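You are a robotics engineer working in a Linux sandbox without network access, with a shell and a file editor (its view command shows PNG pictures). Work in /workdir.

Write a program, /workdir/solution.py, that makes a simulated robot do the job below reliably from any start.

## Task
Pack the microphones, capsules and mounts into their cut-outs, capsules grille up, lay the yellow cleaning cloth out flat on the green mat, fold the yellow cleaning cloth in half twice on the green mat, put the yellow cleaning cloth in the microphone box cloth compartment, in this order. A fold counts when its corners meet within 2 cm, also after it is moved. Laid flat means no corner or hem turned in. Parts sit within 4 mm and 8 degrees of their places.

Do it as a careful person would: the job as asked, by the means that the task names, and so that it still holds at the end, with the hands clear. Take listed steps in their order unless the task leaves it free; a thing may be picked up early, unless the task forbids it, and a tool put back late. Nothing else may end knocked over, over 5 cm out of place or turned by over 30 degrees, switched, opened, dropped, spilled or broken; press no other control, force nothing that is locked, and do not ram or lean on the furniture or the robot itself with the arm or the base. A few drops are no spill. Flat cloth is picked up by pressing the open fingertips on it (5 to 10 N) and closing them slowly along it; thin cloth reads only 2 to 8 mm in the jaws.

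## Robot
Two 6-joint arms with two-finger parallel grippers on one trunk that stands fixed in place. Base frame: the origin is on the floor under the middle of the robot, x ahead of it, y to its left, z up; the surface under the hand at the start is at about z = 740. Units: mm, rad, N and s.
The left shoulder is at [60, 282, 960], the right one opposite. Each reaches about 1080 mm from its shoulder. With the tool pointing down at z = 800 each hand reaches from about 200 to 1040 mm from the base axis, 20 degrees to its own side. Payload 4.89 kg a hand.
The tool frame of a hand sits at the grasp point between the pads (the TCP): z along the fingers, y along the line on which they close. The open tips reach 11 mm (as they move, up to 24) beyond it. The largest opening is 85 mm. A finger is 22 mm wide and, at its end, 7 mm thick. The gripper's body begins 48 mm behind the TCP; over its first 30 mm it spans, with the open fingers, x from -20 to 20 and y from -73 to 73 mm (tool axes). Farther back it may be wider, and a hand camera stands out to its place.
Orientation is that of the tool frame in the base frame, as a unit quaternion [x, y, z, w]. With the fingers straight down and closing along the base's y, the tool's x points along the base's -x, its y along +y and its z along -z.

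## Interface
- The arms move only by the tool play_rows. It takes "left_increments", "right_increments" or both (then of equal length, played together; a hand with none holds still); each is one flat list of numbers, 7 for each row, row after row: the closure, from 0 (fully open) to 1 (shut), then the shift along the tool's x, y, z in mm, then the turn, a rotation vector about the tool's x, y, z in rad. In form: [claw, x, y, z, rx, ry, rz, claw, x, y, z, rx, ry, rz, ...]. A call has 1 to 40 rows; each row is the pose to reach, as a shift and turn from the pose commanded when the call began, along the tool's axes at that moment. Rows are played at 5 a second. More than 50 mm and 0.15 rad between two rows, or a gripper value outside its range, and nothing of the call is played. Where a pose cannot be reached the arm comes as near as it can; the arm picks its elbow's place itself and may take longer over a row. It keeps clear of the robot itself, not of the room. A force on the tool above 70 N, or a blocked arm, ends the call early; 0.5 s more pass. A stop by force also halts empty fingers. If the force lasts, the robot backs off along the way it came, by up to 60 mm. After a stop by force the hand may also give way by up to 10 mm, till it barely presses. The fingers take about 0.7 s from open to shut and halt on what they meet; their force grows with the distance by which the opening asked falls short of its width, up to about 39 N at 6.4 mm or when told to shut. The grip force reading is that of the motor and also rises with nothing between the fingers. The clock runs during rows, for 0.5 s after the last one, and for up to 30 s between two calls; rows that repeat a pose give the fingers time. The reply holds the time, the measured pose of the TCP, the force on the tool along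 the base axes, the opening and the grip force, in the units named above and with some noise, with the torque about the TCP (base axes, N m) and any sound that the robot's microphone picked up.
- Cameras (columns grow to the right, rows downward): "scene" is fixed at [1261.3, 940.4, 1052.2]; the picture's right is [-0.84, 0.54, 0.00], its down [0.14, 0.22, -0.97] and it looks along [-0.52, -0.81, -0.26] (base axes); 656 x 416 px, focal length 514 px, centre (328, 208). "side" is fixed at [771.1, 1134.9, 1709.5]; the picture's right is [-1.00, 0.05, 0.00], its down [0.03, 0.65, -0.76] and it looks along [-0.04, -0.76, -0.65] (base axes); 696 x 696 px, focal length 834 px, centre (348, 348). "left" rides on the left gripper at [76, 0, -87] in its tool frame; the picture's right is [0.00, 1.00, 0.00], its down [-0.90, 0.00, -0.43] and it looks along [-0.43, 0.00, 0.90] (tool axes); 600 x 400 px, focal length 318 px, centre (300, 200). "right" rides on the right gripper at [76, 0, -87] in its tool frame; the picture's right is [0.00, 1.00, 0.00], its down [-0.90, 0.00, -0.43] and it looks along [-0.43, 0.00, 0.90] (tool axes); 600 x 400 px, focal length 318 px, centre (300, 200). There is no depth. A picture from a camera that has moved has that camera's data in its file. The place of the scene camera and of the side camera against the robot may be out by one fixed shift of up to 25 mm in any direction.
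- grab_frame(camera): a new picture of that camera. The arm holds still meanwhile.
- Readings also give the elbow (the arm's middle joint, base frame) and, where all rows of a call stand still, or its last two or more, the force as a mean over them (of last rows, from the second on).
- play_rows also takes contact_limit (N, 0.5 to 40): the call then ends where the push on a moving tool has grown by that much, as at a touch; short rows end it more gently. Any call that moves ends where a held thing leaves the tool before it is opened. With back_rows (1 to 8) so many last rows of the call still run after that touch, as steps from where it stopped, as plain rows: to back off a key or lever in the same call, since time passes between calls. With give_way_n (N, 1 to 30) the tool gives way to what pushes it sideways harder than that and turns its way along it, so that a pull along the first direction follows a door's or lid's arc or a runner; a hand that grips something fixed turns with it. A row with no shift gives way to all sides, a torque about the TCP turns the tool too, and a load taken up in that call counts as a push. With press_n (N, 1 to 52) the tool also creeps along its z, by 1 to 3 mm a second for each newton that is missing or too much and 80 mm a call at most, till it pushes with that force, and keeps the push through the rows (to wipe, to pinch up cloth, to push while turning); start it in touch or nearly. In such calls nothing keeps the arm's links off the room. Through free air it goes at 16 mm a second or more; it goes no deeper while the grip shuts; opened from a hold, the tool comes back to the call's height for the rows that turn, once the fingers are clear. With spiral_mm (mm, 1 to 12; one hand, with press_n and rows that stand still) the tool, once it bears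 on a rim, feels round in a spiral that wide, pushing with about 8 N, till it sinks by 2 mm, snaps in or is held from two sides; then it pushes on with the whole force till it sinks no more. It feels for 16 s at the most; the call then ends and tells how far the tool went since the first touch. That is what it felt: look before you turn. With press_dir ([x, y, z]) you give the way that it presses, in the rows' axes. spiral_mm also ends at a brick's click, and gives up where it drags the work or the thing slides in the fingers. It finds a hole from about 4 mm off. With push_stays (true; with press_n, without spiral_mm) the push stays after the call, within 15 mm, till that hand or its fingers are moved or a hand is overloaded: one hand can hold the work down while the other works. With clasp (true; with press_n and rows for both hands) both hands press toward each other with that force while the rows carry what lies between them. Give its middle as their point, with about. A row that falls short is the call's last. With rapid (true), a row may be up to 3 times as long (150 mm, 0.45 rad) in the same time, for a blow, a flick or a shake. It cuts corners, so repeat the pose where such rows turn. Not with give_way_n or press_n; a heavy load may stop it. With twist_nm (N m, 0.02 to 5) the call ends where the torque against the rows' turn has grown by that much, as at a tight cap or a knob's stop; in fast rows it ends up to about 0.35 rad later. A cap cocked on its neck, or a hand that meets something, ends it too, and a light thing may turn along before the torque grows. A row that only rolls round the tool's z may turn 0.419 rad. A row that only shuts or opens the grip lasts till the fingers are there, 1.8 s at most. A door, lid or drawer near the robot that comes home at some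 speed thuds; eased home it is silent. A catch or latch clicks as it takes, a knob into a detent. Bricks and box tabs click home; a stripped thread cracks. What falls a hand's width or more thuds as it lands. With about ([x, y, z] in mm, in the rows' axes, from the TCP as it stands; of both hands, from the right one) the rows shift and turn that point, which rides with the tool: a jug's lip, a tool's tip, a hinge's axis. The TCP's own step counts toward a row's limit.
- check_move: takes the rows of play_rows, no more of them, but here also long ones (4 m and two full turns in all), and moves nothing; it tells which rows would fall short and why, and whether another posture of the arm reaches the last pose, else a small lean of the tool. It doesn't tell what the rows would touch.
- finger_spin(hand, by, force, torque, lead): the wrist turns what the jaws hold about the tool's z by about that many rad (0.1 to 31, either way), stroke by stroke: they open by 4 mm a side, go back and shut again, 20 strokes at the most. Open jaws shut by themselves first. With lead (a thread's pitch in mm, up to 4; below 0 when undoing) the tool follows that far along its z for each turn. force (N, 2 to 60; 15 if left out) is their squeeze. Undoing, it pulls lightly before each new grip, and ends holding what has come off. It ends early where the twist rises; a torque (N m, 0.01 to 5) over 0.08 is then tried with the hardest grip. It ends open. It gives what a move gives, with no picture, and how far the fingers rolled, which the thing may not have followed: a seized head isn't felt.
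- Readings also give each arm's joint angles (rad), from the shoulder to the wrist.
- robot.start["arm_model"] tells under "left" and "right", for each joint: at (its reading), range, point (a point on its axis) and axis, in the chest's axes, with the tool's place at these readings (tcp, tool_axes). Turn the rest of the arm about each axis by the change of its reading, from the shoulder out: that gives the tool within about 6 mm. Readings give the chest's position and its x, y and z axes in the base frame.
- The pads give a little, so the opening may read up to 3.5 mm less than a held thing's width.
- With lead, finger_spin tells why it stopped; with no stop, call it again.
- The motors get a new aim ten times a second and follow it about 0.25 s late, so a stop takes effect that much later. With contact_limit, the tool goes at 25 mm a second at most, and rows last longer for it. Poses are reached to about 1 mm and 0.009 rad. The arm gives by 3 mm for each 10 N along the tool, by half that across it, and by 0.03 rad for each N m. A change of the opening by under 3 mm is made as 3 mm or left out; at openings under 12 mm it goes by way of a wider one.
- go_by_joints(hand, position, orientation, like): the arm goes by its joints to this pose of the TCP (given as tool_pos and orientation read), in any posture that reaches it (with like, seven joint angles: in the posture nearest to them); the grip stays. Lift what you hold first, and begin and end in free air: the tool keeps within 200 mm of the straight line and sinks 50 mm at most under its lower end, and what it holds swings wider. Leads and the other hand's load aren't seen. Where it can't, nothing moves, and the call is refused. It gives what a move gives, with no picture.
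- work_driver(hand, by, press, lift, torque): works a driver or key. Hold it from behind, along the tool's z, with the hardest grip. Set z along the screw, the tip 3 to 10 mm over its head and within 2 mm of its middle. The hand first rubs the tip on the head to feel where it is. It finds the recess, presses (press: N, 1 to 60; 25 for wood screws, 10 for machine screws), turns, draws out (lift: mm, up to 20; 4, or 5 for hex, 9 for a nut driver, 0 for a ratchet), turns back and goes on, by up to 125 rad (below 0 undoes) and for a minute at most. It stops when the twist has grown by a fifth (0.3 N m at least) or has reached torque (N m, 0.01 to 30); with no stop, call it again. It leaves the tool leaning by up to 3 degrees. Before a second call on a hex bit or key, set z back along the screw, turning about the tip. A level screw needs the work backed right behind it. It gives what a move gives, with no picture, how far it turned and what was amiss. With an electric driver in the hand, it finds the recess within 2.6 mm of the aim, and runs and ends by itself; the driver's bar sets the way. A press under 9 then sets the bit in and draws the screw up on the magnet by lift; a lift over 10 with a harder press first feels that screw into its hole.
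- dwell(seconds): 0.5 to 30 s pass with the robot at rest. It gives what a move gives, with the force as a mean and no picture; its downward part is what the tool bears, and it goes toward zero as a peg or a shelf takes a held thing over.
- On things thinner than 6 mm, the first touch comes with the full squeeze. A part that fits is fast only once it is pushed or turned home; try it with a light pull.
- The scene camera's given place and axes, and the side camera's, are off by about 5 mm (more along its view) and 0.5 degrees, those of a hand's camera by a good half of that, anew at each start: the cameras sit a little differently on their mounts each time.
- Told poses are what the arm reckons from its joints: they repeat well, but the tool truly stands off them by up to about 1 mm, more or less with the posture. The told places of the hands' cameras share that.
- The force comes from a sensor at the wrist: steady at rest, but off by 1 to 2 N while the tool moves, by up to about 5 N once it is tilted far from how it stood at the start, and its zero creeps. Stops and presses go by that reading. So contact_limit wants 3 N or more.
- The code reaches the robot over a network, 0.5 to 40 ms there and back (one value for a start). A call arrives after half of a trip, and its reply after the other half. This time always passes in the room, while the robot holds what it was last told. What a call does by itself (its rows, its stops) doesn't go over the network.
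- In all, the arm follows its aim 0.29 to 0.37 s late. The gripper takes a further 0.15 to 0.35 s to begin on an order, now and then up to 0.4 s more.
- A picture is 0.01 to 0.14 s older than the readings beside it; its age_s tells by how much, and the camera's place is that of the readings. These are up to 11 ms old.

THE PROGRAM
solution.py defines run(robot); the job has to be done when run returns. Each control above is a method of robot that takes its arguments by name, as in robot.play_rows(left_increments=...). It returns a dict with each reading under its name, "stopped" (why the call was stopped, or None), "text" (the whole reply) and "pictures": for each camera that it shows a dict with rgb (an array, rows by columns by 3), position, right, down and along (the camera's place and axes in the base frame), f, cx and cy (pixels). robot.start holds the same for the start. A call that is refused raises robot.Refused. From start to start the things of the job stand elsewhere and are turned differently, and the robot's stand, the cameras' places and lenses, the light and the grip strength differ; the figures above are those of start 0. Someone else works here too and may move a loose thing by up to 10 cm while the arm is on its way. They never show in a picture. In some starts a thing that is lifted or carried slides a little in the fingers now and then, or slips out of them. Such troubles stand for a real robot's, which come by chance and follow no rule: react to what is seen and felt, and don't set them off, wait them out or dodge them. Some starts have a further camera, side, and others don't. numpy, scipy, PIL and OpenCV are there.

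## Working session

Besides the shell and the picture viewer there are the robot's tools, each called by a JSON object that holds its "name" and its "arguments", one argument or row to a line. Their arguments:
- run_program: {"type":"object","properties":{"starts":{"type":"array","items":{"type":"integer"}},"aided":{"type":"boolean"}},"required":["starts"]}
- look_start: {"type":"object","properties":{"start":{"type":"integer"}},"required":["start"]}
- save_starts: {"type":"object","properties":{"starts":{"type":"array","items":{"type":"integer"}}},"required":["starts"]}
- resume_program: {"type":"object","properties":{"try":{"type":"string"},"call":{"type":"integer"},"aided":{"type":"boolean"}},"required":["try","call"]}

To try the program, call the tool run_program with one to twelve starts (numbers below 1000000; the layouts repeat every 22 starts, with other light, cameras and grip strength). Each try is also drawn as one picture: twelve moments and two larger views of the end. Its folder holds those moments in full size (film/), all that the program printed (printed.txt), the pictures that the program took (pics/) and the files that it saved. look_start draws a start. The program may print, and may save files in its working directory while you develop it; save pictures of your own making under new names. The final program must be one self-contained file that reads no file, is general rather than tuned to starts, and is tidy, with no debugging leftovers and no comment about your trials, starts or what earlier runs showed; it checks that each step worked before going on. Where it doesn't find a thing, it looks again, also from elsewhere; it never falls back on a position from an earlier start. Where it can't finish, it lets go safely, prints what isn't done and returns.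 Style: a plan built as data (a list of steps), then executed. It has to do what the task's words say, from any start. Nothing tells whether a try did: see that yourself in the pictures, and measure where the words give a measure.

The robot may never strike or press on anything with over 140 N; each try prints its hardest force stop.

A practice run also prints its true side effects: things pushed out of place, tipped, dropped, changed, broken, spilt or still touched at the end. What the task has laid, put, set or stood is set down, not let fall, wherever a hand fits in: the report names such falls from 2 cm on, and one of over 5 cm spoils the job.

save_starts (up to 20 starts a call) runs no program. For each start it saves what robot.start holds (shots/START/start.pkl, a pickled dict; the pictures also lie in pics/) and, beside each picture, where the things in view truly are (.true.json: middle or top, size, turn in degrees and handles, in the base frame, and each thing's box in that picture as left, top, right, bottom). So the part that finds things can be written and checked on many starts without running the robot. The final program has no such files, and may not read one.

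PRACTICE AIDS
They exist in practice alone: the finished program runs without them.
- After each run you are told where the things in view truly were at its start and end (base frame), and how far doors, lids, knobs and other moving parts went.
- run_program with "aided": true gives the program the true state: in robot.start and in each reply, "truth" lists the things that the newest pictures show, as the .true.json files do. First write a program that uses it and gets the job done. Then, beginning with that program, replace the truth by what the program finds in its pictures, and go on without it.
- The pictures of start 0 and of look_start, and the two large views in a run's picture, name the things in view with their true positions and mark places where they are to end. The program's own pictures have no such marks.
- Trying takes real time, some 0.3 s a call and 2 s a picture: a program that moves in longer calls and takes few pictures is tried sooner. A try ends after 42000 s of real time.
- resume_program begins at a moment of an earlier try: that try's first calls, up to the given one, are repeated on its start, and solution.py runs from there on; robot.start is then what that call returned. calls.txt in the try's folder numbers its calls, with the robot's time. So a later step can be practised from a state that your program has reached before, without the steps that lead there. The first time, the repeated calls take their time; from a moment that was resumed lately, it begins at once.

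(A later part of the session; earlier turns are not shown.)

```bash
cd /workdir && cat src/job.py src/job2.py
```

```text
# ---------------------------------------------------------------- the job

GRIP_HEIGHT = {"microphone": 8.0, "capsule": 13.0, "mount": 15.5}     # fingertips over the part's underside
GRIP_WIDTH = {"microphone": 20.0, "capsule": 21.0, "mount": 12.0}
HOVER, CARRY = 78.0, 46.0                     # over the table: the open fingertips, a carried part
PROBES = [(0, 0), (1, 0), (-1, 0), (0, 1), (0, -1), (1, 1), (-1, -1), (1, -1), (-1, 1), (2, 0), (-2, 0), (0, 2), (0, -2)]


class Job:
    def __init__(self, robot):
        self.rig = Rig(robot)
        self.arms = self.rig.arms
        self.errors = {}
        self.box = None
        self.packed = set()
        self.outline = box_outline()

    # ------------------------------------------------------------ looking

    def rest_pose(self, hand):
        arm = self.arms[hand]
        return at(arm.base + [340.0, -0.1 * arm.base[1], 0.0], TABLE + 300), tool_down(0.0), FULL_OPEN

    def go(self, hand, tip, axes, opening=FULL_OPEN):
        """Through free air to this pose, while the other hand goes to rest."""
        ways = {}
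        for name, arm in self.arms.items():
            goal = (tip, axes, opening) if name == hand else self.rest_pose(name)
            if name != hand and np.linalg.norm(goal[0] - arm.tip) < 10:
                continue
            over = min(max(goal[0][2], arm.tip[2]), TABLE + 110)
            ways[name] = [(at(arm.tip, max(over, arm.tip[2])),), goal]
        self.must(self.rig.move(hold=2, **ways))
        self.arms[hand].sync(self.rig.reply)

    def must(self, stopped):
        if stopped:
            raise Halt(stopped)

    def picture(self, hand):
        picture = dict(self.rig.picture(hand), opening=self.arms[hand].opening)
        return remounted(picture, self.errors.get(hand, np.zeros(6)))

    def look(self, hand, target, height, yaw=None):
        """A picture from so high over the table, with the target in the middle of the free view."""
        arm = self.arms[hand]
        axes = tool_down(arm.bearing(at(target, 0)) if yaw is None else yaw, -0.1)
        for _ in range(4):
            ray = axes @ unit([-0.215, 0.0, 1.0])
            tip = at(target, TABLE) + ray * height / ray[2] - axes @ [76.0, 0.0, -87.0 - TIP]
            axes = arm.stretched(tip, axes)
        self.go(hand, tip, axes)
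        return self.picture(hand)

    def scan(self):
        """Pictures of the table from high up near the robot, one after the other."""
        for hand, yaw, lean in [("left", -0.4, 0.15), ("right", 0.3, 0.15), ("left", 0.4, 0.15),
                                ("right", -0.4, 0.15), ("left", -1.2, -0.2), ("left", 1.2, -0.2)]:
            self.go(hand, at(self.arms[hand].base * [1, 0.55, 1] + [440.0, 0, 0], TABLE + 430), tool_down(yaw, lean))
            yield self.picture(hand)

    def nearer_hand(self, point):
        return min(HANDS, key=lambda hand: np.linalg.norm((point[:2] - self.arms[hand].base[:2])) - 120 * (hand == "left"))

    def locate_box(self):
        for picture in self.scan():
            rough = find_box(picture, [650, 0], 600)
            if rough is None:
                continue
            near = self.look(self.nearer_hand(rough), rough, 400)
            rough = find_box(near, rough, 150)
            if rough is not None:
                self.box, share, _ = fit_outline([near], self.outline, rough, (8, 4, 2))
                log("box", self.box, share)
                if share > 0.6:
                    return near
        raise Halt("the box is not to be seen")

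    def calibrate(self, hand):
        """Finds how the hand's camera truly sits, from views of the box with the hand turned and shifted."""
        arm = self.arms[hand]
        for _ in range(3):
            spot = placed(self.box, [0, -70, HOVER])
            ahead = heading(arm.bearing(spot))
            while arm.posture(spot, tool_down(0.0))[0] > arm.LONGEST - 25:
                spot = spot - 10 * ahead
            aside, pictures = 80 * np.cross(UP, ahead), []
            for shift, yaw in [(0, -1.7), (aside + 60 * UP, 0), (0, 0), (60 * UP - aside, 0), (0, 1.7)]:
                self.go(hand, spot + shift, tool_down(angle_of(ahead) + yaw))
                pictures.append(self.picture(hand))
            box, share, error = fit_outline(pictures, self.outline, self.box, (14, 7, 3, 2), True)
            log("calib", hand, box[:2], np.degrees(box[2]).round(2), round(share, 2), error[:3], np.degrees(error[3:]).round(2).tolist())
            if share > 0.7:
                self.box, self.errors[hand] = box, error
                return
            self.locate_box()
        raise Halt("the views of the box do not agree")

    def track_box(self, picture):
        """Updates the box's pose; False if the picture does not show it where it was."""
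        box, share, _ = fit_outline([picture], self.outline, self.box, (5, 3, 2))
        log("track", (box - self.box)[:2], np.degrees(box[2] - self.box[2]).round(2), round(share, 2))
        if share > 0.4:
            self.box = box
        return share > 0.4

    def inspect(self, attempt=0):
        """A picture of the whole box; each further attempt looks from elsewhere."""
        hand = min(self.errors, key=lambda name: np.linalg.norm(self.arms[name].base[:2] - self.box[:2]))
        bearing = self.arms[hand].bearing(at(self.box, 0))
        yaw = bearing + wrap(self.box[2] - bearing, np.pi) + (0.0, 1.2, -1.2)[attempt % 3]
        picture = self.look(hand, self.box, 340 + 60 * (attempt % 2), yaw)
        if not self.track_box(picture):
            self.locate_box()
            picture = self.look(hand, self.box, 340, yaw)
            self.track_box(picture)
        return picture

    # ------------------------------------------------------------ packing

    def plan_grasp(self, part, goal, others):
        """Hand, tool yaw at the part, tool yaw at the goal, and lean."""
        if part.kind == "capsule":
            yaws = np.radians(np.arange(0, 360, 15))
            pairs = [(yaw, yaw + more) for yaw in yaws for more in (0.0, 0.5, -0.5, 1.0, -1.0)]
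        else:
            pairs = [(part.pose[2] + first, goal[2] + second) for first in (0, np.pi) for second in (0, np.pi)]
        best, least = None, np.inf
        for hand, arm in self.arms.items():
            tips = at(part.pose, TABLE + 16), at(goal, TABLE + 16)
            for yaws in pairs:
                for lean in sorted(np.arange(-0.5, 0.51, 0.05), key=abs):
                    if all(arm.reaches(tip + UP * rise, tool_down(yaw, lean), 6.0)
                           for tip, yaw in zip(tips, yaws) for rise in (0, 60)):
                        rolls = [arm.posture(tip, tool_down(yaw, lean))[1] for tip, yaw in zip(tips, yaws)]
                        cost = (6 * abs(lean) + 0.5 * abs(rolls[1] - rolls[0]) + 0.1 * np.abs(rolls).sum()
                                + 0.8 * (hand not in self.errors) + 0.1 * (hand == "right")
                                + 0.5 * max(0.0, 8.0 - self.finger_room(part, yaws[0], others)))
                        if cost < least:
                            best, least = (hand, *yaws, lean), cost
                        break
        if best is None:
            raise Halt(f"the {part.kind} is out of reach")
        return best

    def finger_room(self, part, yaw, others):
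        """The gap that is left beside the fingers when they touch the part."""
        width = GRIP_WIDTH[part.kind] / 2 + 7.0
        corners = placed(np.r_[part.pose[:2], yaw], [(x, y, 0) for x in (-11, 0, 11) for y in (-width, width)])
        gaps = [clearance(corners, other.pose, np.divide(SIZES[other.kind][:2], 2)).min() for other in others]
        if part.level + GRIP_HEIGHT[part.kind] < RIM + 2:
            x, y, _ = within(self.box, corners).T
            walls = abs(clearance(corners, self.box, np.add(INNER_HALF, 3))) - 3
            gaps += [walls.min(), np.where(abs(x) < INNER_HALF[0], abs(y - DIVIDER) - 3, np.inf).min()]
        return min(gaps, default=np.inf)

    def cut_out(self, kind, index):
        x, y, yaw = CUT_OUTS[kind][index]
        return np.r_[placed(self.box, [x, y, 0])[:2], self.box[2] + yaw]

    def seated(self, picture, kind, index):
        """Whether the picture shows the part's top just where it is when the part sits in this cut-out."""
        goal = self.cut_out(kind, index)
        pose, share, _ = fit_outline([picture], top_outline(kind, FLOOR), goal, (4, 3, 2))
        marks = {"microphone": [(x, 0) for x in range(-40, 41, 10)], "mount": [(0, 0), (2, 0), (-2, 0)],
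                 "capsule": [9.6 * heading(angle)[:2] for angle in np.arange(12) * np.pi / 6]}[kind]
        top = placed(pose, [[(*mark, FLOOR + SIZES[kind][2]) for mark in marks]])
        foam = placed(self.box, [[(x, -103.5, FOAM) for x in range(-100, 101, 10)]])
        red = picture["rgb"][..., 0].astype(np.float32)
        pixels = project(picture, foam)
        glow = np.median(sample(red, project(picture, top))) / np.median(sample(red, pixels)[in_sight(picture, pixels)])
        log("seated?", kind, index, (pose - goal)[:2], round(share, 2), round(glow, 2))
        return np.linalg.norm((pose - goal)[:2]) < 2.5 and share > 0.55 and glow > 1.2

    def pack(self, kind, index):
        for attempt in range(8):
            parts = find_parts(self.inspect(attempt), self.box)
            goal = self.cut_out(kind, index)
            packed = [self.cut_out(kind, other) for name, other in self.packed if name == kind]
            loose = [part for part in parts if part.kind == kind
                     and all(np.linalg.norm(part.pose[:2] - pose[:2]) > 8 for pose in packed)]
            if not loose:
                continue
            part = min(loose, key=lambda part: np.linalg.norm(part.pose[:2] - goal[:2]))
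            if self.transfer(part, index, [other for other in parts if other is not part]):
                self.packed.add((kind, index))
                return
        raise Halt(f"the {kind} did not go into its cut-out")

    def transfer(self, part, index, others):
        """One try at bringing the part into its cut-out; tells whether it sits there."""
        kind, rig = part.kind, self.rig
        for _ in range(3):
            hand, yaw, last_yaw, lean = self.plan_grasp(part, self.cut_out(kind, index), others)
            if hand not in self.errors:
                self.calibrate(hand)
            arm, planned = self.arms[hand], part
            self.go(hand, at(part.pose, TABLE + HOVER + part.level - FLOOR), tool_down(yaw, lean))
            picture = self.picture(hand)
            if not self.track_box(picture):
                return False
            if np.linalg.norm(part.pose[:2] - self.cut_out(kind, index)[:2]) < 6 and self.seated(picture, kind, index):
                return True
            near = [seen for seen in find_parts(picture, self.box)
                    if seen.kind == kind and np.linalg.norm(seen.pose[:2] - part.pose[:2]) < 15]
            if not near:
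                return False
            part = near[0]
            twist = 0.0 if kind == "capsule" else wrap(part.pose[2] - planned.pose[2], np.pi)
            if abs(twist) < 0.15:
                break
        last_yaw -= self.box[2]
        grip = GRIP_HEIGHT[kind] + 11 * abs(np.sin(lean))
        spare = np.clip(2 * self.finger_room(part, yaw + twist, others) - 4, 6, 16)
        tip, axes = at(part.pose, TABLE + part.level + grip), tool_down(yaw + twist, lean)
        log("grasp", kind, hand, np.degrees([yaw, twist, lean]), spare, within(self.box, tip))
        self.must(rig.move(step=8, hold=1, **{hand: [(at(tip, TABLE + part.level + 40), axes, GRIP_WIDTH[kind] + spare)]}))
        arm.sync(rig.reply)
        stopped = rig.move(hold=1, options={"contact_limit": 5}, **{hand: [(tip, axes)]})
        if not stopped:
            rig.move(**{hand: [(None, None, 0.0)]})
            arm.sync(rig.reply)
        if stopped or abs(rig.read(hand, "opening") - GRIP_WIDTH[kind]) > 4:
            self.let_go(hand, GRIP_WIDTH[kind] + spare)
            return False
        ahead = heading(yaw + twist) @ at(arm.tip - at(part.pose, 0), 0)
        grip = arm.tip[2] - TABLE - part.level
        goal = at(self.cut_out(kind, index), TABLE + CARRY + grip)
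        last_axes = tool_down(last_yaw + self.box[2], lean)
        stopped = rig.move(step=22, hold=2, **{hand: [(at(arm.tip, goal[2]),), (goal, last_axes)]})
        if rig.read(hand, "opening") < GRIP_WIDTH[kind] - 5:
            log("lost it")
            self.let_go(hand, 30.0)
            return False
        if not stopped and self.track_box(self.picture(hand)):
            goal = at(self.cut_out(kind, index), TABLE + FLOOR + grip) + ahead * heading(last_yaw + self.box[2])
            if self.insert(hand, goal, tool_down(last_yaw + self.box[2], lean), max(0.0, FOAM - FLOOR + 0.5 - GRIP_HEIGHT[kind])):
                self.let_go(hand, GRIP_WIDTH[kind] + 9)
                self.go(hand, at(goal, TABLE + HOVER), arm.axes)
                picture = self.picture(hand)
                return self.track_box(picture) and self.seated(picture, kind, index)
        log("put back")
        self.must(rig.move(step=22, **{hand: [(at(arm.tip, TABLE + CARRY + grip),), (at(tip, TABLE + CARRY + grip), axes)]}))
        rig.move(step=3, options={"contact_limit": 4}, **{hand: [(tip,)]})
        self.let_go(hand, GRIP_WIDTH[kind] + spare)
        return False

    def insert(self, hand, tip, axes, shy):
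        """Lowers the held part into its cut-out, feeling round for it; tells whether it went in."""
        arm, depth = self.arms[hand], FOAM - FLOOR
        if self.rig.move(step=10, hold=2, options={"contact_limit": 5}, **{hand: [(tip + UP * (depth + 4), axes)]}):
            log("early touch", arm.tip - tip)
        else:
            arm.sync(self.rig.reply)
        for x, y in PROBES:
            goal = tip + 0.9 * (x * unit(at(axes[:, 0], 0)) + y * axes[:, 1])
            if x or y:
                self.rig.move(hold=1, **{hand: [(arm.tip + UP * 2.5,), (at(goal, arm.tip[2] + 2.5), axes)]})
            self.rig.move(step=1.2, options={"contact_limit": 3.5},
                          **{hand: [(at(goal, arm.tip[2] - 0.5), axes), (goal + UP * shy,)]})
            log("probe", x, y, np.array(self.rig.read(hand, "tool_pos")) + TIP * axes[:, 2] - tip, self.rig.read(hand, "ft_torque"))
            if arm.tip[2] - tip[2] < depth - 3.5:
                return True
        return False

    def let_go(self, hand, opening):
        arm = self.arms[hand]
        self.rig.move(**{hand: [(None, None, opening)]})
        self.rig.move(step=15, **{hand: [(at(arm.tip, max(arm.tip[2], TABLE + 55)),)]})


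Stance = namedtuple("Stance", "cost tip yaw lean")


class Job2(Job):
    mat = None
    cloth = None
    home = None

    def on_mat(self, x, y, z=0.0):
        return placed(self.mat, [x, y, z])

    def locate_mat(self):
        for picture in self.scan():
            chart = Chart(picture, np.array([650.0, 0, 0]), 700.0, 0.0, 5.0)
            for green in blobs(chart.shows("green"), 400)[:1]:
                around = chart.points[green].mean(0)
                mat, share = find_mat(self.look("left", around, 560), around)
                log("mat", mat, share)
                if share > 0.45:
                    self.mat = mat
                    return
        raise Halt("the mat is not to be seen")

    # ------------------------------------------------------------ moving the box

    def parking(self):
        """The nearest pose for the box, over bare table, that leaves the mat free and the compartment within reach."""
        bare = False
        for y in (-500, -230):
            picture = self.look("right", self.on_mat(100, y), 520, self.mat[2] + np.pi / 2)
            chart, seen = bare_table(picture, self.mat, self.box)
            bare = bare | seen
        room = chart.scale * ndimage.distance_transform_edt(~ndimage.binary_propagation(
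            ndimage.binary_opening(~bare, np.ones((2, 1))) | ndimage.binary_opening(~bare, np.ones((1, 2))), mask=~bare))
        rim = np.c_[np.array(rectangle((0, 0), BOX_HALF, 0, 25, (0, 0), "red"))[:, :2], np.zeros(44)]
        shifts = np.array([self.on_mat(x, y) - self.on_mat(0, 0) for x in range(-300, 451, 15) for y in range(-330, 100, 15)])
        best, least = None, np.inf
        for twist in np.radians(np.arange(-60, 61, 10)):
            def swept(points, share):
                return placed(self.box + [0, 0, share * twist], points) + share * shifts[:, None]

            cost = np.linalg.norm(shifts, axis=1) + 200 * abs(twist)
            for share in (0.25, 0.5, 0.75, 1.0):
                cells = chart.cell(swept(rim, share))
                cost += 20 * np.maximum(14 * min(1, 2 * share) - sample(room.astype(np.float32), cells), 0).sum(1)
            x, y, _ = np.moveaxis(within(self.mat, swept(rim, 1.0)), 2, 0)
            cost += 10 * np.maximum(np.minimum(y + 235, 270 - x), 0).max(1)
            middle = swept([[0, COMPARTMENT, 0]], 1.0)[:, 0, :2]
            cost += 3 * sum(np.maximum(np.linalg.norm(middle - arm.base[:2], axis=1) - 820, 0) for arm in self.arms.values())
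            if cost.min() < least:
                best, least = self.box + np.r_[shifts[cost.argmin(), :2], twist], cost.min()
        log("parking", within(self.mat, at(best, 0))[:2], (best - self.box)[:2], np.degrees(best[2] - self.box[2]), least)
        return best

    def shift_box(self, goal, tolerance):
        """Slides the box by its divider to this pose."""
        for attempt in range(5):
            self.inspect(attempt)
            goal = np.r_[goal[:2], self.box[2] + wrap(goal[2] - self.box[2])]
            miss = np.linalg.norm((goal - self.box)[:2]) + 150 * abs(goal[2] - self.box[2])
            log("box miss", miss)
            if miss < tolerance:
                return

            def pose(box, side, lean):
                return placed(box, [0, DIVIDER, FOAM + 2.5 + 11 * abs(np.sin(lean))]), tool_down(box[2] + side, lean)

            choices = []
            for hand, arm in self.arms.items():
                for side in (0, np.pi):
                    for lean in np.arange(-0.5, 0.51, 0.05):
                        poses = [pose(self.box + share * (goal - self.box), side, lean) for share in (0, 0.33, 0.67, 1)]
                        rolls = np.array([arm.posture(*each)[1] for each in poses])
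                        if np.ptp(rolls) < 2.5 and all(arm.reaches(tip + UP * rise, axes, 6) for tip, axes in poses for rise in (0, 55)):
                            choices.append((6 * abs(lean) + 0.1 * abs(rolls).max() + 0.8 * (hand not in self.errors), hand, side, lean))
            if not choices:
                break
            _, hand, side, lean = min(choices)
            tip, axes = pose(self.box, side, lean)
            self.go(hand, at(tip, TABLE + HOVER), axes)
            if hand in self.errors and not self.track_box(self.picture(hand)):
                continue
            tip, axes = pose(self.box, side, lean)
            self.must(self.rig.move(step=10, hold=1, **{hand: [(at(tip, TABLE + 48), axes, 24.0)]}))
            if not self.rig.move(options={"contact_limit": 5}, **{hand: [(tip,)]}):
                self.rig.move(**{hand: [(None, None, 0.0)]})
                if 1.0 < self.rig.read(hand, "opening") < 8.0:
                    self.rig.move(step=12, hold=1, **{hand: [pose(goal, side, lean)]})
                    self.box = goal
            self.let_go(hand, 24.0)
        raise Halt("the box does not come to its place")

    # ------------------------------------------------------------ the cloth

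    def see_cloth(self):
        """The outline of the whole cloth, seen from above."""
        around = self.on_mat(0, 100) if self.cloth is None else self.cloth
        for attempt in range(6):
            picture = self.look("left", around, 540 + 25 * attempt, self.mat[2] + (0.7 if attempt % 2 else 0.0))
            outline, whole = yellow_area(picture, around)
            if outline is None:
                around = self.on_mat(*[(0, 300), (200, 0), (-100, -200)][attempt % 3])
                continue
            self.cloth = (outline.min(0) + outline.max(0)) / 2
            if whole and np.linalg.norm(self.cloth - around) < 120:
                return outline
            around = self.cloth
        raise Halt("the cloth is not to be seen")

    def stances(self, hand, corner, closing, inset, width):
        """Ways to stand on the corner with both fingertips level, closing about along this direction."""
        arm, found = self.arms[hand], []
        for swing in np.radians(np.arange(-90, 91, 7.5)):
            line = heading(angle_of(corner.out) + swing)
            for side in (np.pi / 2, -np.pi / 2):
                yaw = angle_of(line) + side
                tip = at(corner.point - corner.out * inset + line * width / 2, TABLE)
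                lean = arm.upright([tip, tip + UP * 60], yaw)
                if lean is not None:
                    tip = tip + heading(yaw) * np.clip(40 * lean, -5, 5) + UP * (11 * abs(np.sin(lean)) - 0.6)
                    cost = (abs(wrap(angle_of(line) - closing)) + 2 * max(0, abs(swing) - 0.8) + 1.2 * abs(lean)
                            + 0.05 * abs(arm.posture(tip, tool_down(yaw, lean))[1]))
                    found.append(Stance(cost, tip, yaw, lean))
        return sorted(found, key=lambda stance: stance.cost)

    def pinch(self, stances, width, steps, force=8):
        """Presses the open fingertips on the cloth and shuts them; tells which hands hold it."""
        rig = self.rig
        poses = {hand: (stance.tip, tool_down(stance.yaw, stance.lean)) for hand, stance in stances.items()}
        self.must(rig.move(**{hand: [(tip + UP * 75, axes, width), (tip + UP * 25,), (tip + UP * 8,), (tip + UP * 3,)]
                              for hand, (tip, axes) in poses.items()}))
        openings = [width] * 4 + list(np.linspace(width, 0, steps + 1)[1:])
        rig.play({hand: [(tip + UP * 3, axes, opening) for opening in openings] for hand, (tip, axes) in poses.items()}, press_n=force)
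        rig.move(step=8, hold=1, **{hand: [(self.arms[hand].tip + UP * 16,)] for hand in poses})
        for hand in poses:
            self.arms[hand].sync(rig.reply)
        return [hand for hand in poses if self.holds(hand)]

    def holds(self, hand):
        return self.rig.read(hand, "opening") > 0.25

    def low(self, hand, point, axes, height, opening=0.0):
        """The tip over this point at which the lowest edge of the fingers is so high over the table."""
        axes = self.arms[hand].stretched(at(point, TABLE + height), axes)
        return at(point, TABLE + height + 11 * abs(axes[2, 0]) + (7 + opening / 2) * abs(axes[2, 1]))
```

```bash
cd /workdir && cat exp9.py src/dev.py dv.py cyc.py mk.sh; cat fake2.py; ls runs | sed 's/_start.*//' | sort | uniq -c
```

```text
import random
def release(job,plans):
    rig=job.rig; rows={}
    for hand,(kind,out,h) in plans.items():
        a=job.arms[hand]; t=a.tip
        if kind=='sweep':
            P=[(job.low(hand,t+out*k,a.axes,h,14),14) for k in (0,0,0,0,6,12,19,26,34)]
            P+=[(P[-1][0]+UP*k,14) for k in (10,35,75)]
        else:
            P=[(job.low(hand,t,a.axes,h,o),o) for o in (36,)*7]
            P+=[(P[-1][0]+UP*k,36) for k in (3,8,18,40,75)]
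        ax=a.axes; r=[]
        for p,o in P: ax=a.stretched(p,ax); r.append((p,ax,o))
        rows[hand]=r
    rig.play(rows)
def drop(job,hands):
    job.rig.move(**{h:[(None,None,36.)] for h in hands}); job.rig.move(**{h:[(job.arms[h].tip+UP*70,)] for h in hands})
def fetch(job,corners,rnd):
    c=max(corners,key=lambda c:trueness(c)-max(0,np.linalg.norm((c.point-job.arms['left'].base)[:2])-900)/250+0.05*rnd.random()-(0 if job.stances('left',c,0,16,24) else 9))
    st=job.stances('left',c,angle_of(c.out),16,24)[0]
    log('FETCH',within(job.mat,c.point),trueness(c),np.degrees([st.lean,wrap(st.yaw-angle_of(c.out))]))
    if not job.pinch({'left':st},24,2): drop(job,['left']); return
    a=job.arms['left']; goal=job.on_mat(-10,-185); d=unit(at(goal-a.tip,0))
    ax=tool_down(st.yaw+np.clip(wrap(angle_of(d)-angle_of(c.out)),-1,1))
    job.rig.move(step=30,left=[(at(a.tip+d*30,TABLE+35),),(at(goal-d*30,TABLE+35),ax),(job.low('left',goal,ax,4),)])
    release(job,{'left':('plain',d,4)}); job.cloth=goal-d*180
def choose(job,outline,corners,rnd):
    best=[]
    for r in corners:
        if np.linalg.norm((r.point-job.arms['right'].base)[:2])>1000: continue
        for l in corners:
            if np.linalg.norm((l.point-job.arms['left'].base)[:2])>1010: continue
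            d=np.linalg.norm(l.point-r.point)
            if d<90 or job.rig.room((l.point,tool_down(0)),(r.point,tool_down(np.pi)))<-25: continue
            e=(l.point-r.point)/d
            hem=max(h@e for h in r.hems)>0.95 and max(-h@e for h in l.hems)>0.95 and 270<d<312
            tr,tl=trueness(r),trueness(l)
            best.append((tr+tl+tr*tl*hem+0.3*hem+0.3*min(d,295)/295-0.9*np.clip((d-312)/30,0,1)+0.15*rnd.random()+0.2*(e@heading(job.mat[2]+np.pi/2)),r,l,hem))
    return sorted(best,key=lambda b:-b[0])
def spread(job,pairs,rnd):
    rig=job.rig; X=heading(job.mat[2]); Y=np.cross(UP,X)
    par={h:dict(delta=rnd.choice([0,45]),D=rnd.choice([11,15,20]),rel=rnd.choice(['sweep','plain']),h=rnd.choice([2.5,5])) for h in HANDS}
    steps=rnd.choice([1,3]); sense=rnd.choice([1,-1])
    if not job.arms['left'].reaches(job.on_mat(-250,100,330),tool_down(job.mat[2]),120): sense=-1
    for _,r,l,hem in pairs:
        cs={'right':r,'left':l}; e=unit(at(l.point-r.point,0)); n=np.cross(e,UP); n*=np.sign(n@(r.out+l.out)+1e-9)
        phi=wrap(angle_of(Y)-angle_of(e)); opts={}
        for h,c in cs.items():
            s=np.sign(wrap(angle_of(c.out)-angle_of(n)))
            arm=job.arms[h]; opts[h]=[]
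            for st in job.stances(h,c,angle_of(c.out)-s*np.radians(45-par[h]['delta']),par[h]['D'],24):
                rel=np.clip(wrap(st.yaw+np.pi/2-angle_of(n),np.pi),-0.8,0.8)
                r0=arm.posture(st.tip,tool_down(st.yaw,st.lean))[1]
                rs=[arm.posture(job.on_mat(x,100 if h=='left' else -195,z),tool_down(st.yaw+phi-rel+k))[1] for x,z,k in((-250,330,0),(200,330,0),(100,0,rel),(100,0,-rel),(-180,0,rel),(-180,0,-rel))]
                if max(map(abs,rs))<2.85 and max(abs(q-r0) for q in rs)<2.8: opts[h].append((st,rel))
        two=[(a[0].cost+b[0].cost,a,b) for a in opts['left'][:12] for b in opts['right'][:12] if rig.room(*[(s.tip,tool_down(s.yaw,s.lean)) for s in(a[0],b[0])])>5]
        if two: break
    else: return False
    _,a,b=min(two,key=lambda t:t[0]); st={'left':a[0],'right':b[0]}; rel={'left':a[1],'right':b[1]}
    flipped=(turn(UP*phi)@n)@X*sense<0
    T=job.rig.robot.thing('yellow cleaning cloth'); T=np.array(T[0]['own_corners']) if T else np.zeros((4,3))
    for h in HANDS:
        dd=np.linalg.norm((T-cs[h].point)[:,:2],axis=1); par[h].update(true=int(dd.argmin()),err=round(dd.min(),1),tz=T[dd.argmin(),2]-740,t=round(trueness(cs[h]),2),lean=round(np.degrees(st[h].lean)),d=round(np.degrees(rel[h])))
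    info=dict(par=par,steps=steps,sense=sense,flipped=bool(flipped),hem=bool(hem),phi=round(np.degrees(phi)),pic0=rig.robot.n)
    held=job.pinch(st,24,steps)
    info['o']=[rig.read(h,'opening') for h in HANDS]
    rig.picture('left'); rig.picture('right')
    for k in (1,2):
        miss=[h for h in HANDS if h not in held]
        if not miss: break
        drop(job,miss)
        held+=job.pinch({h:st[h]._replace(tip=st[h].tip-cs[h].out*6*k) for h in miss},24+4*k,3)
        info['retry%d'%k]=(miss,[rig.read(h,'opening') for h in miss])
    if len(held)<2:
        drop(job,HANDS); log('CYCLE',info); return True
    L,R=job.arms['left'],job.arms['right']; W=min(np.linalg.norm(L.tip-R.tip),400); W=max(W-8,150)
    hang={h:tool_down(st[h].yaw+phi-rel[h]) for h in HANDS}; last={h:tool_down(st[h].yaw+phi-rel[h]*(2 if flipped else 0)) for h in HANDS}
    near=next(x for x in np.arange(-175,-90,10.) if L.reaches(job.on_mat(x,100,0),tool_down(0),60) or x>-100)
    yr=-188.
    if sense>0: xh,xe=-255.,near+285
    else:
        xe=near; xh=next(x for x in np.arange(near+430,0,-10.) if all(a.reaches(p,a.stretched(p,hang[a.name])) for a,p in((L,job.on_mat(x,yr+max(W,295)+10,335)),(R,job.on_mat(x,yr,335)))) or x<=10)
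    ways=lambda pts:{h:[(job.on_mat(x,yr+W*(h=='left'),z),ax[h]) for x,z,ax in pts] for h in HANDS}
    w=ways([(xh,335,hang)])
    rig.move(step=40,**{h:[(job.arms[h].tip+UP*130,)]+w[h] for h in HANDS})
    s=rig.move(step=4,options={'contact_limit':3},left=[(job.on_mat(xh,yr+410,335),)])
    W=np.linalg.norm(L.tip-R.tip)-4; info.update(W=round(W),xh=xh,o2=[rig.read(h,'opening') for h in HANDS])
    rig.move(hold=1,**ways([(xh,335,hang)])); rig.picture('scene')
    path=[(-245,200,hang),(-150,100,hang),(xe-60,45,last)] if sense>0 else [(xh-5,310,hang),(xe+60,45,last)]
    w=ways(path)
    for h in HANDS: w[h]+=[(job.low(h,job.on_mat(xe-sense*k,yr+W*(h=='left')),last[h],z),last[h]) for k,z in((18,16),(0,par[h]['h']))]
    rig.move(step=32,hold=1,**w)
    info['o3']=[rig.read(h,'opening') for h in HANDS]
    rig.picture('left'); rig.picture('right')
    outs={h:unit(at(last[h][:,1],0))*np.sign(last[h][:,1]@X*sense) for h in HANDS}
    release(job,{h:(par[h]['rel'],outs[h],par[h]['h']) for h in HANDS})
    info['pic1']=rig.robot.n+1; log('CYCLE',info)
    job.cloth=job.on_mat(near+142,yr+W/2)
    return True
def main(robot):
    job=Job2(robot); rnd=random.Random(int(robot.start['pictures']['left']['rgb'].sum()))
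    job.locate_box(); job.calibrate('left'); job.locate_mat()
    job.shift_box(job.parking(),15)
    n=0
    for it in range(10):
        outline=job.see_cloth(); corners=corners_of(outline)
        if n>=5 or robot.t>420: break
        pairs=choose(job,outline,corners,rnd)
        if pairs and spread(job,pairs,rnd): n+=1
        else: fetch(job,corners,rnd)
def run(robot):
    try: main(DevRobot(robot))
    except Exception as e:
        import traceback; log(traceback.format_exc()); print('EXC',repr(e)[:100])


import pickle, time, io
np.set_printoptions(precision=1, suppress=True, linewidth=200, legacy='1.25')
_T0 = time.time()
_LOG = open("log.txt", "w")
def log(*a):
    print(*a, file=_LOG, flush=True)
class DevRobot:
    def __init__(s, robot):
        s.r = robot; s.start = dict(robot.start); s.start.setdefault('arm_model', {'left': {'point': [[60, 420, 0]]}, 'right': {'point': [[60, -420, 0]]}}); s.Refused = robot.Refused; s.n = 0; s.truth = robot.start.get("truth"); s.t = 0; s.last = robot.start; s.calls = 0
    def __getattr__(s, name):
        f = getattr(s.r, name)
        def g(**kw):
            r = f(**kw); s.calls += 1
            if r.get("truth"): s.truth = r["truth"]
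            if "time" in r:
                s.t = r["time"]; s.last = r
                hs = [h for h in HANDS if h + "_increments" in kw]
                log(f"  #{s.calls} t={s.t} n={max([len(kw[h+'_increments'])//7 for h in hs] or [0])}", *[f"{h[0]} {r[h+'_tool_pos']} F{r[h+'_force']} o{r[h+'_opening']} g{r[h+'_grip_force']}" for h in hs], *([r["stopped"][:150]] if r["stopped"] else []), *[f"{k}: {v}" for k, v in r.items() if "sound" in k or "short" in k or "heard" in k])
            if name == "grab_frame":
                s.n += 1
                p = r["pictures"][kw["camera"]]
                d = {k: v for k, v in p.items() if k != "rgb"}
                d.update(png=cv2.imencode(".png", p["rgb"])[1], truth=r.get("truth"), reading={k: v for k, v in s.last.items() if k not in ("pictures", "text", "truth")}, call=s.calls)
                pickle.dump(d, open(f"p{s.n:03d}_{kw['camera']}.pkl", "wb"))
                c = s.thing("yellow cleaning cloth")
                log(f"  #{s.calls} pic p{s.n:03d} {kw['camera']}", *([np.array(c[0]["own_corners"]).astype(int).tolist(), c[0]["lies_open"], c[0]["top_z"]] if c and r.get("truth") else []))
            return r
        return g
    def thing(s, name):
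        return [x for x in (s.truth or []) if x["name"] == name]
import glob,pickle,os,sys
for f in ('motion','vision','kit','cloth'): exec(open(f'/workdir/src/{f}.py').read())
from mont import mont
np.set_printoptions(precision=1, suppress=True, linewidth=200)
def load(f):
    d=pickle.load(open(f,'rb'))
    if 'png' in d: d['rgb']=cv2.imdecode(d['png'],1)
    return d
def tr(d,name): return [x for x in (d.get('truth') or []) if x['name']==name]
def top(d,yaw,half=230,scale=1.2,centre=None,marks=True):
    """top view (as seen from above, mat x up) with true corners and found corners"""
    c=tr(d,'yellow cleaning cloth')
    o,whole=yellow_area(d,on_level(d,[300,130],740.))
    if centre is None: centre=(o.min(0)+o.max(0))/2 if o is not None else on_level(d,[300,130],740.)
    ch=Chart(d,np.r_[centre[:2],yaw],half,1,scale)
    im=np.ascontiguousarray(np.clip(ch.rgb,0,255).astype(np.uint8).transpose(1,0,2)[::-1,::-1])
    n=len(im); px=lambda p: tuple(int(round(v)) for v in (n-1-ch.cell(np.array(p,float)))[::-1])
    if marks and o is not None:
        for k in corners_of(o):
            cv2.line(im,px(k.point+k.out*5),px(k.point+k.out*16),(255,255,255),1); cv2.putText(im,f'{trueness(k)*10:.0f}',px(k.point+k.out*24),0,0.4,(255,255,255),1)
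    if marks and c:
        for k,p in enumerate(c[0]['own_corners']):
            q=px(p); cv2.circle(im,q,2,(255,0,0),-1); cv2.putText(im,f'{k}:{p[2]-740:.0f}',(q[0]+4,q[1]+4),0,0.35,(0,0,255),1)
    return im
from dv import *
import ast
def cycles(run):
    for r in sorted(glob.glob(f'runs/{run}_*'),key=lambda r:int(r.split('start')[1])):
        for k,l in enumerate(x for x in open(r+'/log.txt') if x.startswith('CYCLE')):
            yield r,k,ast.literal_eval(l[6:])
def pic(r,n): 
    f=glob.glob(f'{r}/p{n:03d}_*.pkl'); return load(f[0]) if f else None
if __name__=='__main__':
  ims=[];labs=[]
  from t7 import matpose; from lay import layout
  for r,k,c in cycles(sys.argv[1]):
    s=int(r.split('start')[1]); d=pic(r,c['pic1']) if 'pic1' in c else None
    P=' | '.join(f"d{p['d']} D{p['D']} {p['rel'][0]}{p['h']} l{p['lean']} c{p['true']} e{p['err']:.0f}" for p in c['par'].values())
    print(s,k,P,'n',c['steps'],'s',c['sense'],'FH'[0]*c['flipped']+'H'*c['hem'],c['o'],*[c[x] for x in('retry1','retry2') if x in c],c.get('W'),c.get('o3'),tr(d,'yellow cleaning cloth')[0]['lies_open'] if d else '')
    if d: ims.append(top(d,matpose(layout(s%22))[2],200,1.2)); labs.append(f'{s}/{k}')
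  mont(ims,'v/a.jpg',6,300,labs)
#!/bin/sh
cd /workdir; cat src/motion.py src/vision.py src/kit.py src/cloth.py src/job.py src/job2.py src/dev.py "$@" > solution.py
"""Dry run: kinematic robot, painted world (table, mat, box taken from truth, polygon cloth)."""
import sys,os,runpy,pickle,numpy as np,cv2,dv
from fake import Fake,Rot
from lay import layout
from t7 import matpose
class Fake2(Fake):
    def __init__(s,n):
        s.start=pickle.load(open(f'/workdir/shots/{n}/start.pkl','rb')); L=layout(n); s.T=[t for v in L.values() for t in v]; s.start['truth']=s.T; s.cur=dict(s.start); s.t=0
        s.mat=matpose(L); b=L['microphone box'][0]; s.box=np.r_[b['centre'][:2],np.radians(b['yaw'])]
        s.poly=np.array([(10,232),(-40,300),(-120,440),(-170,380),(-120,266)],float)
    def grab_frame(s,camera):
        p=dict(s.start['pictures'].get(camera,s.start['pictures']['scene']))
        if camera in('left','right'):
            A=Rot.from_quat(s.cur[camera+'_orientation']).as_matrix()
            p.update(position=s.cur[camera+'_tool_pos']+A@[76,0,-87],right=A[:,1],down=A@dv.unit([-.9,0,-.43]),along=A@dv.unit([-.43,0,.9]))
            w=dv.on_level(p,np.dstack(np.meshgrid(np.arange(600),np.arange(400))),740.); q=dv.within(s.mat,w); x,y=q[...,0],q[...,1]
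            im=np.zeros((400,600,3),np.uint8); im[:]=(90,30,30); im[(x>-220)&(x<610)&(y>-655)]=(200,160,115)
            im[(abs(x)<185)&(abs(y)<200)]=(70,115,85); im[(x>90)&(x<300)&(y>-625)&(y<-505)]=(150,20,20)
            im[dv.clearance(w,s.box,dv.BOX_HALF)<0]=(40,50,90)
            M=np.zeros((1200,1200),np.uint8); cv2.fillPoly(M,[(s.poly+600).round().astype(np.int32)],255)
            im[dv.sample(M,q[...,:2]+600)>127]=(225,180,60); p['rgb']=im
        return {'pictures':{camera:p},'truth':s.T,'stopped':None}
def square(x0,y0,a=295,b=295): return np.array([(x0,y0),(x0+a,y0),(x0+a,y0+b),(x0,y0+b)],float)
if __name__=='__main__':
  for n in sys.argv[1:]:
    f=Fake2(int(n)); os.makedirs('/tmp/f',exist_ok=True); os.chdir('/tmp/f'); os.environ['W']='1.5'
    src=open('/workdir/solution.py').read(); G={}; exec(compile(src,'/workdir/solution.py','exec'),G)
    J=G['Job2']
    def lb(j): j.box=f.box.copy()
    def cal(j,h): j.errors[h]=np.zeros(6)
    def insp(j,a=0): f.box=j.box; return j.look('left',j.box,340)
    J.locate_box=lb; J.calibrate=cal; J.inspect=insp; J.track_box=lambda j,p:True
    see=J.see_cloth; k=[0]
    def see2(j):
        if k[0]: f.poly=square(-180,-195) if n!='15' else square(-110,-195)
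        k[0]+=1; return see(j)
    J.see_cloth=see2
    G['run'](f); print(n,'ok',round(f.t)); os.system('grep -E "^(parking|Trace|  File|[A-Za-z]*Error|Halt)" /tmp/f/log.txt; grep -c CYCLE /tmp/f/log.txt'); os.chdir('/workdir')
      1 003
      1 004
      1 005
      4 006
      6 007
      1 008
      1 009
      6 010
     10 011
      9 012
```

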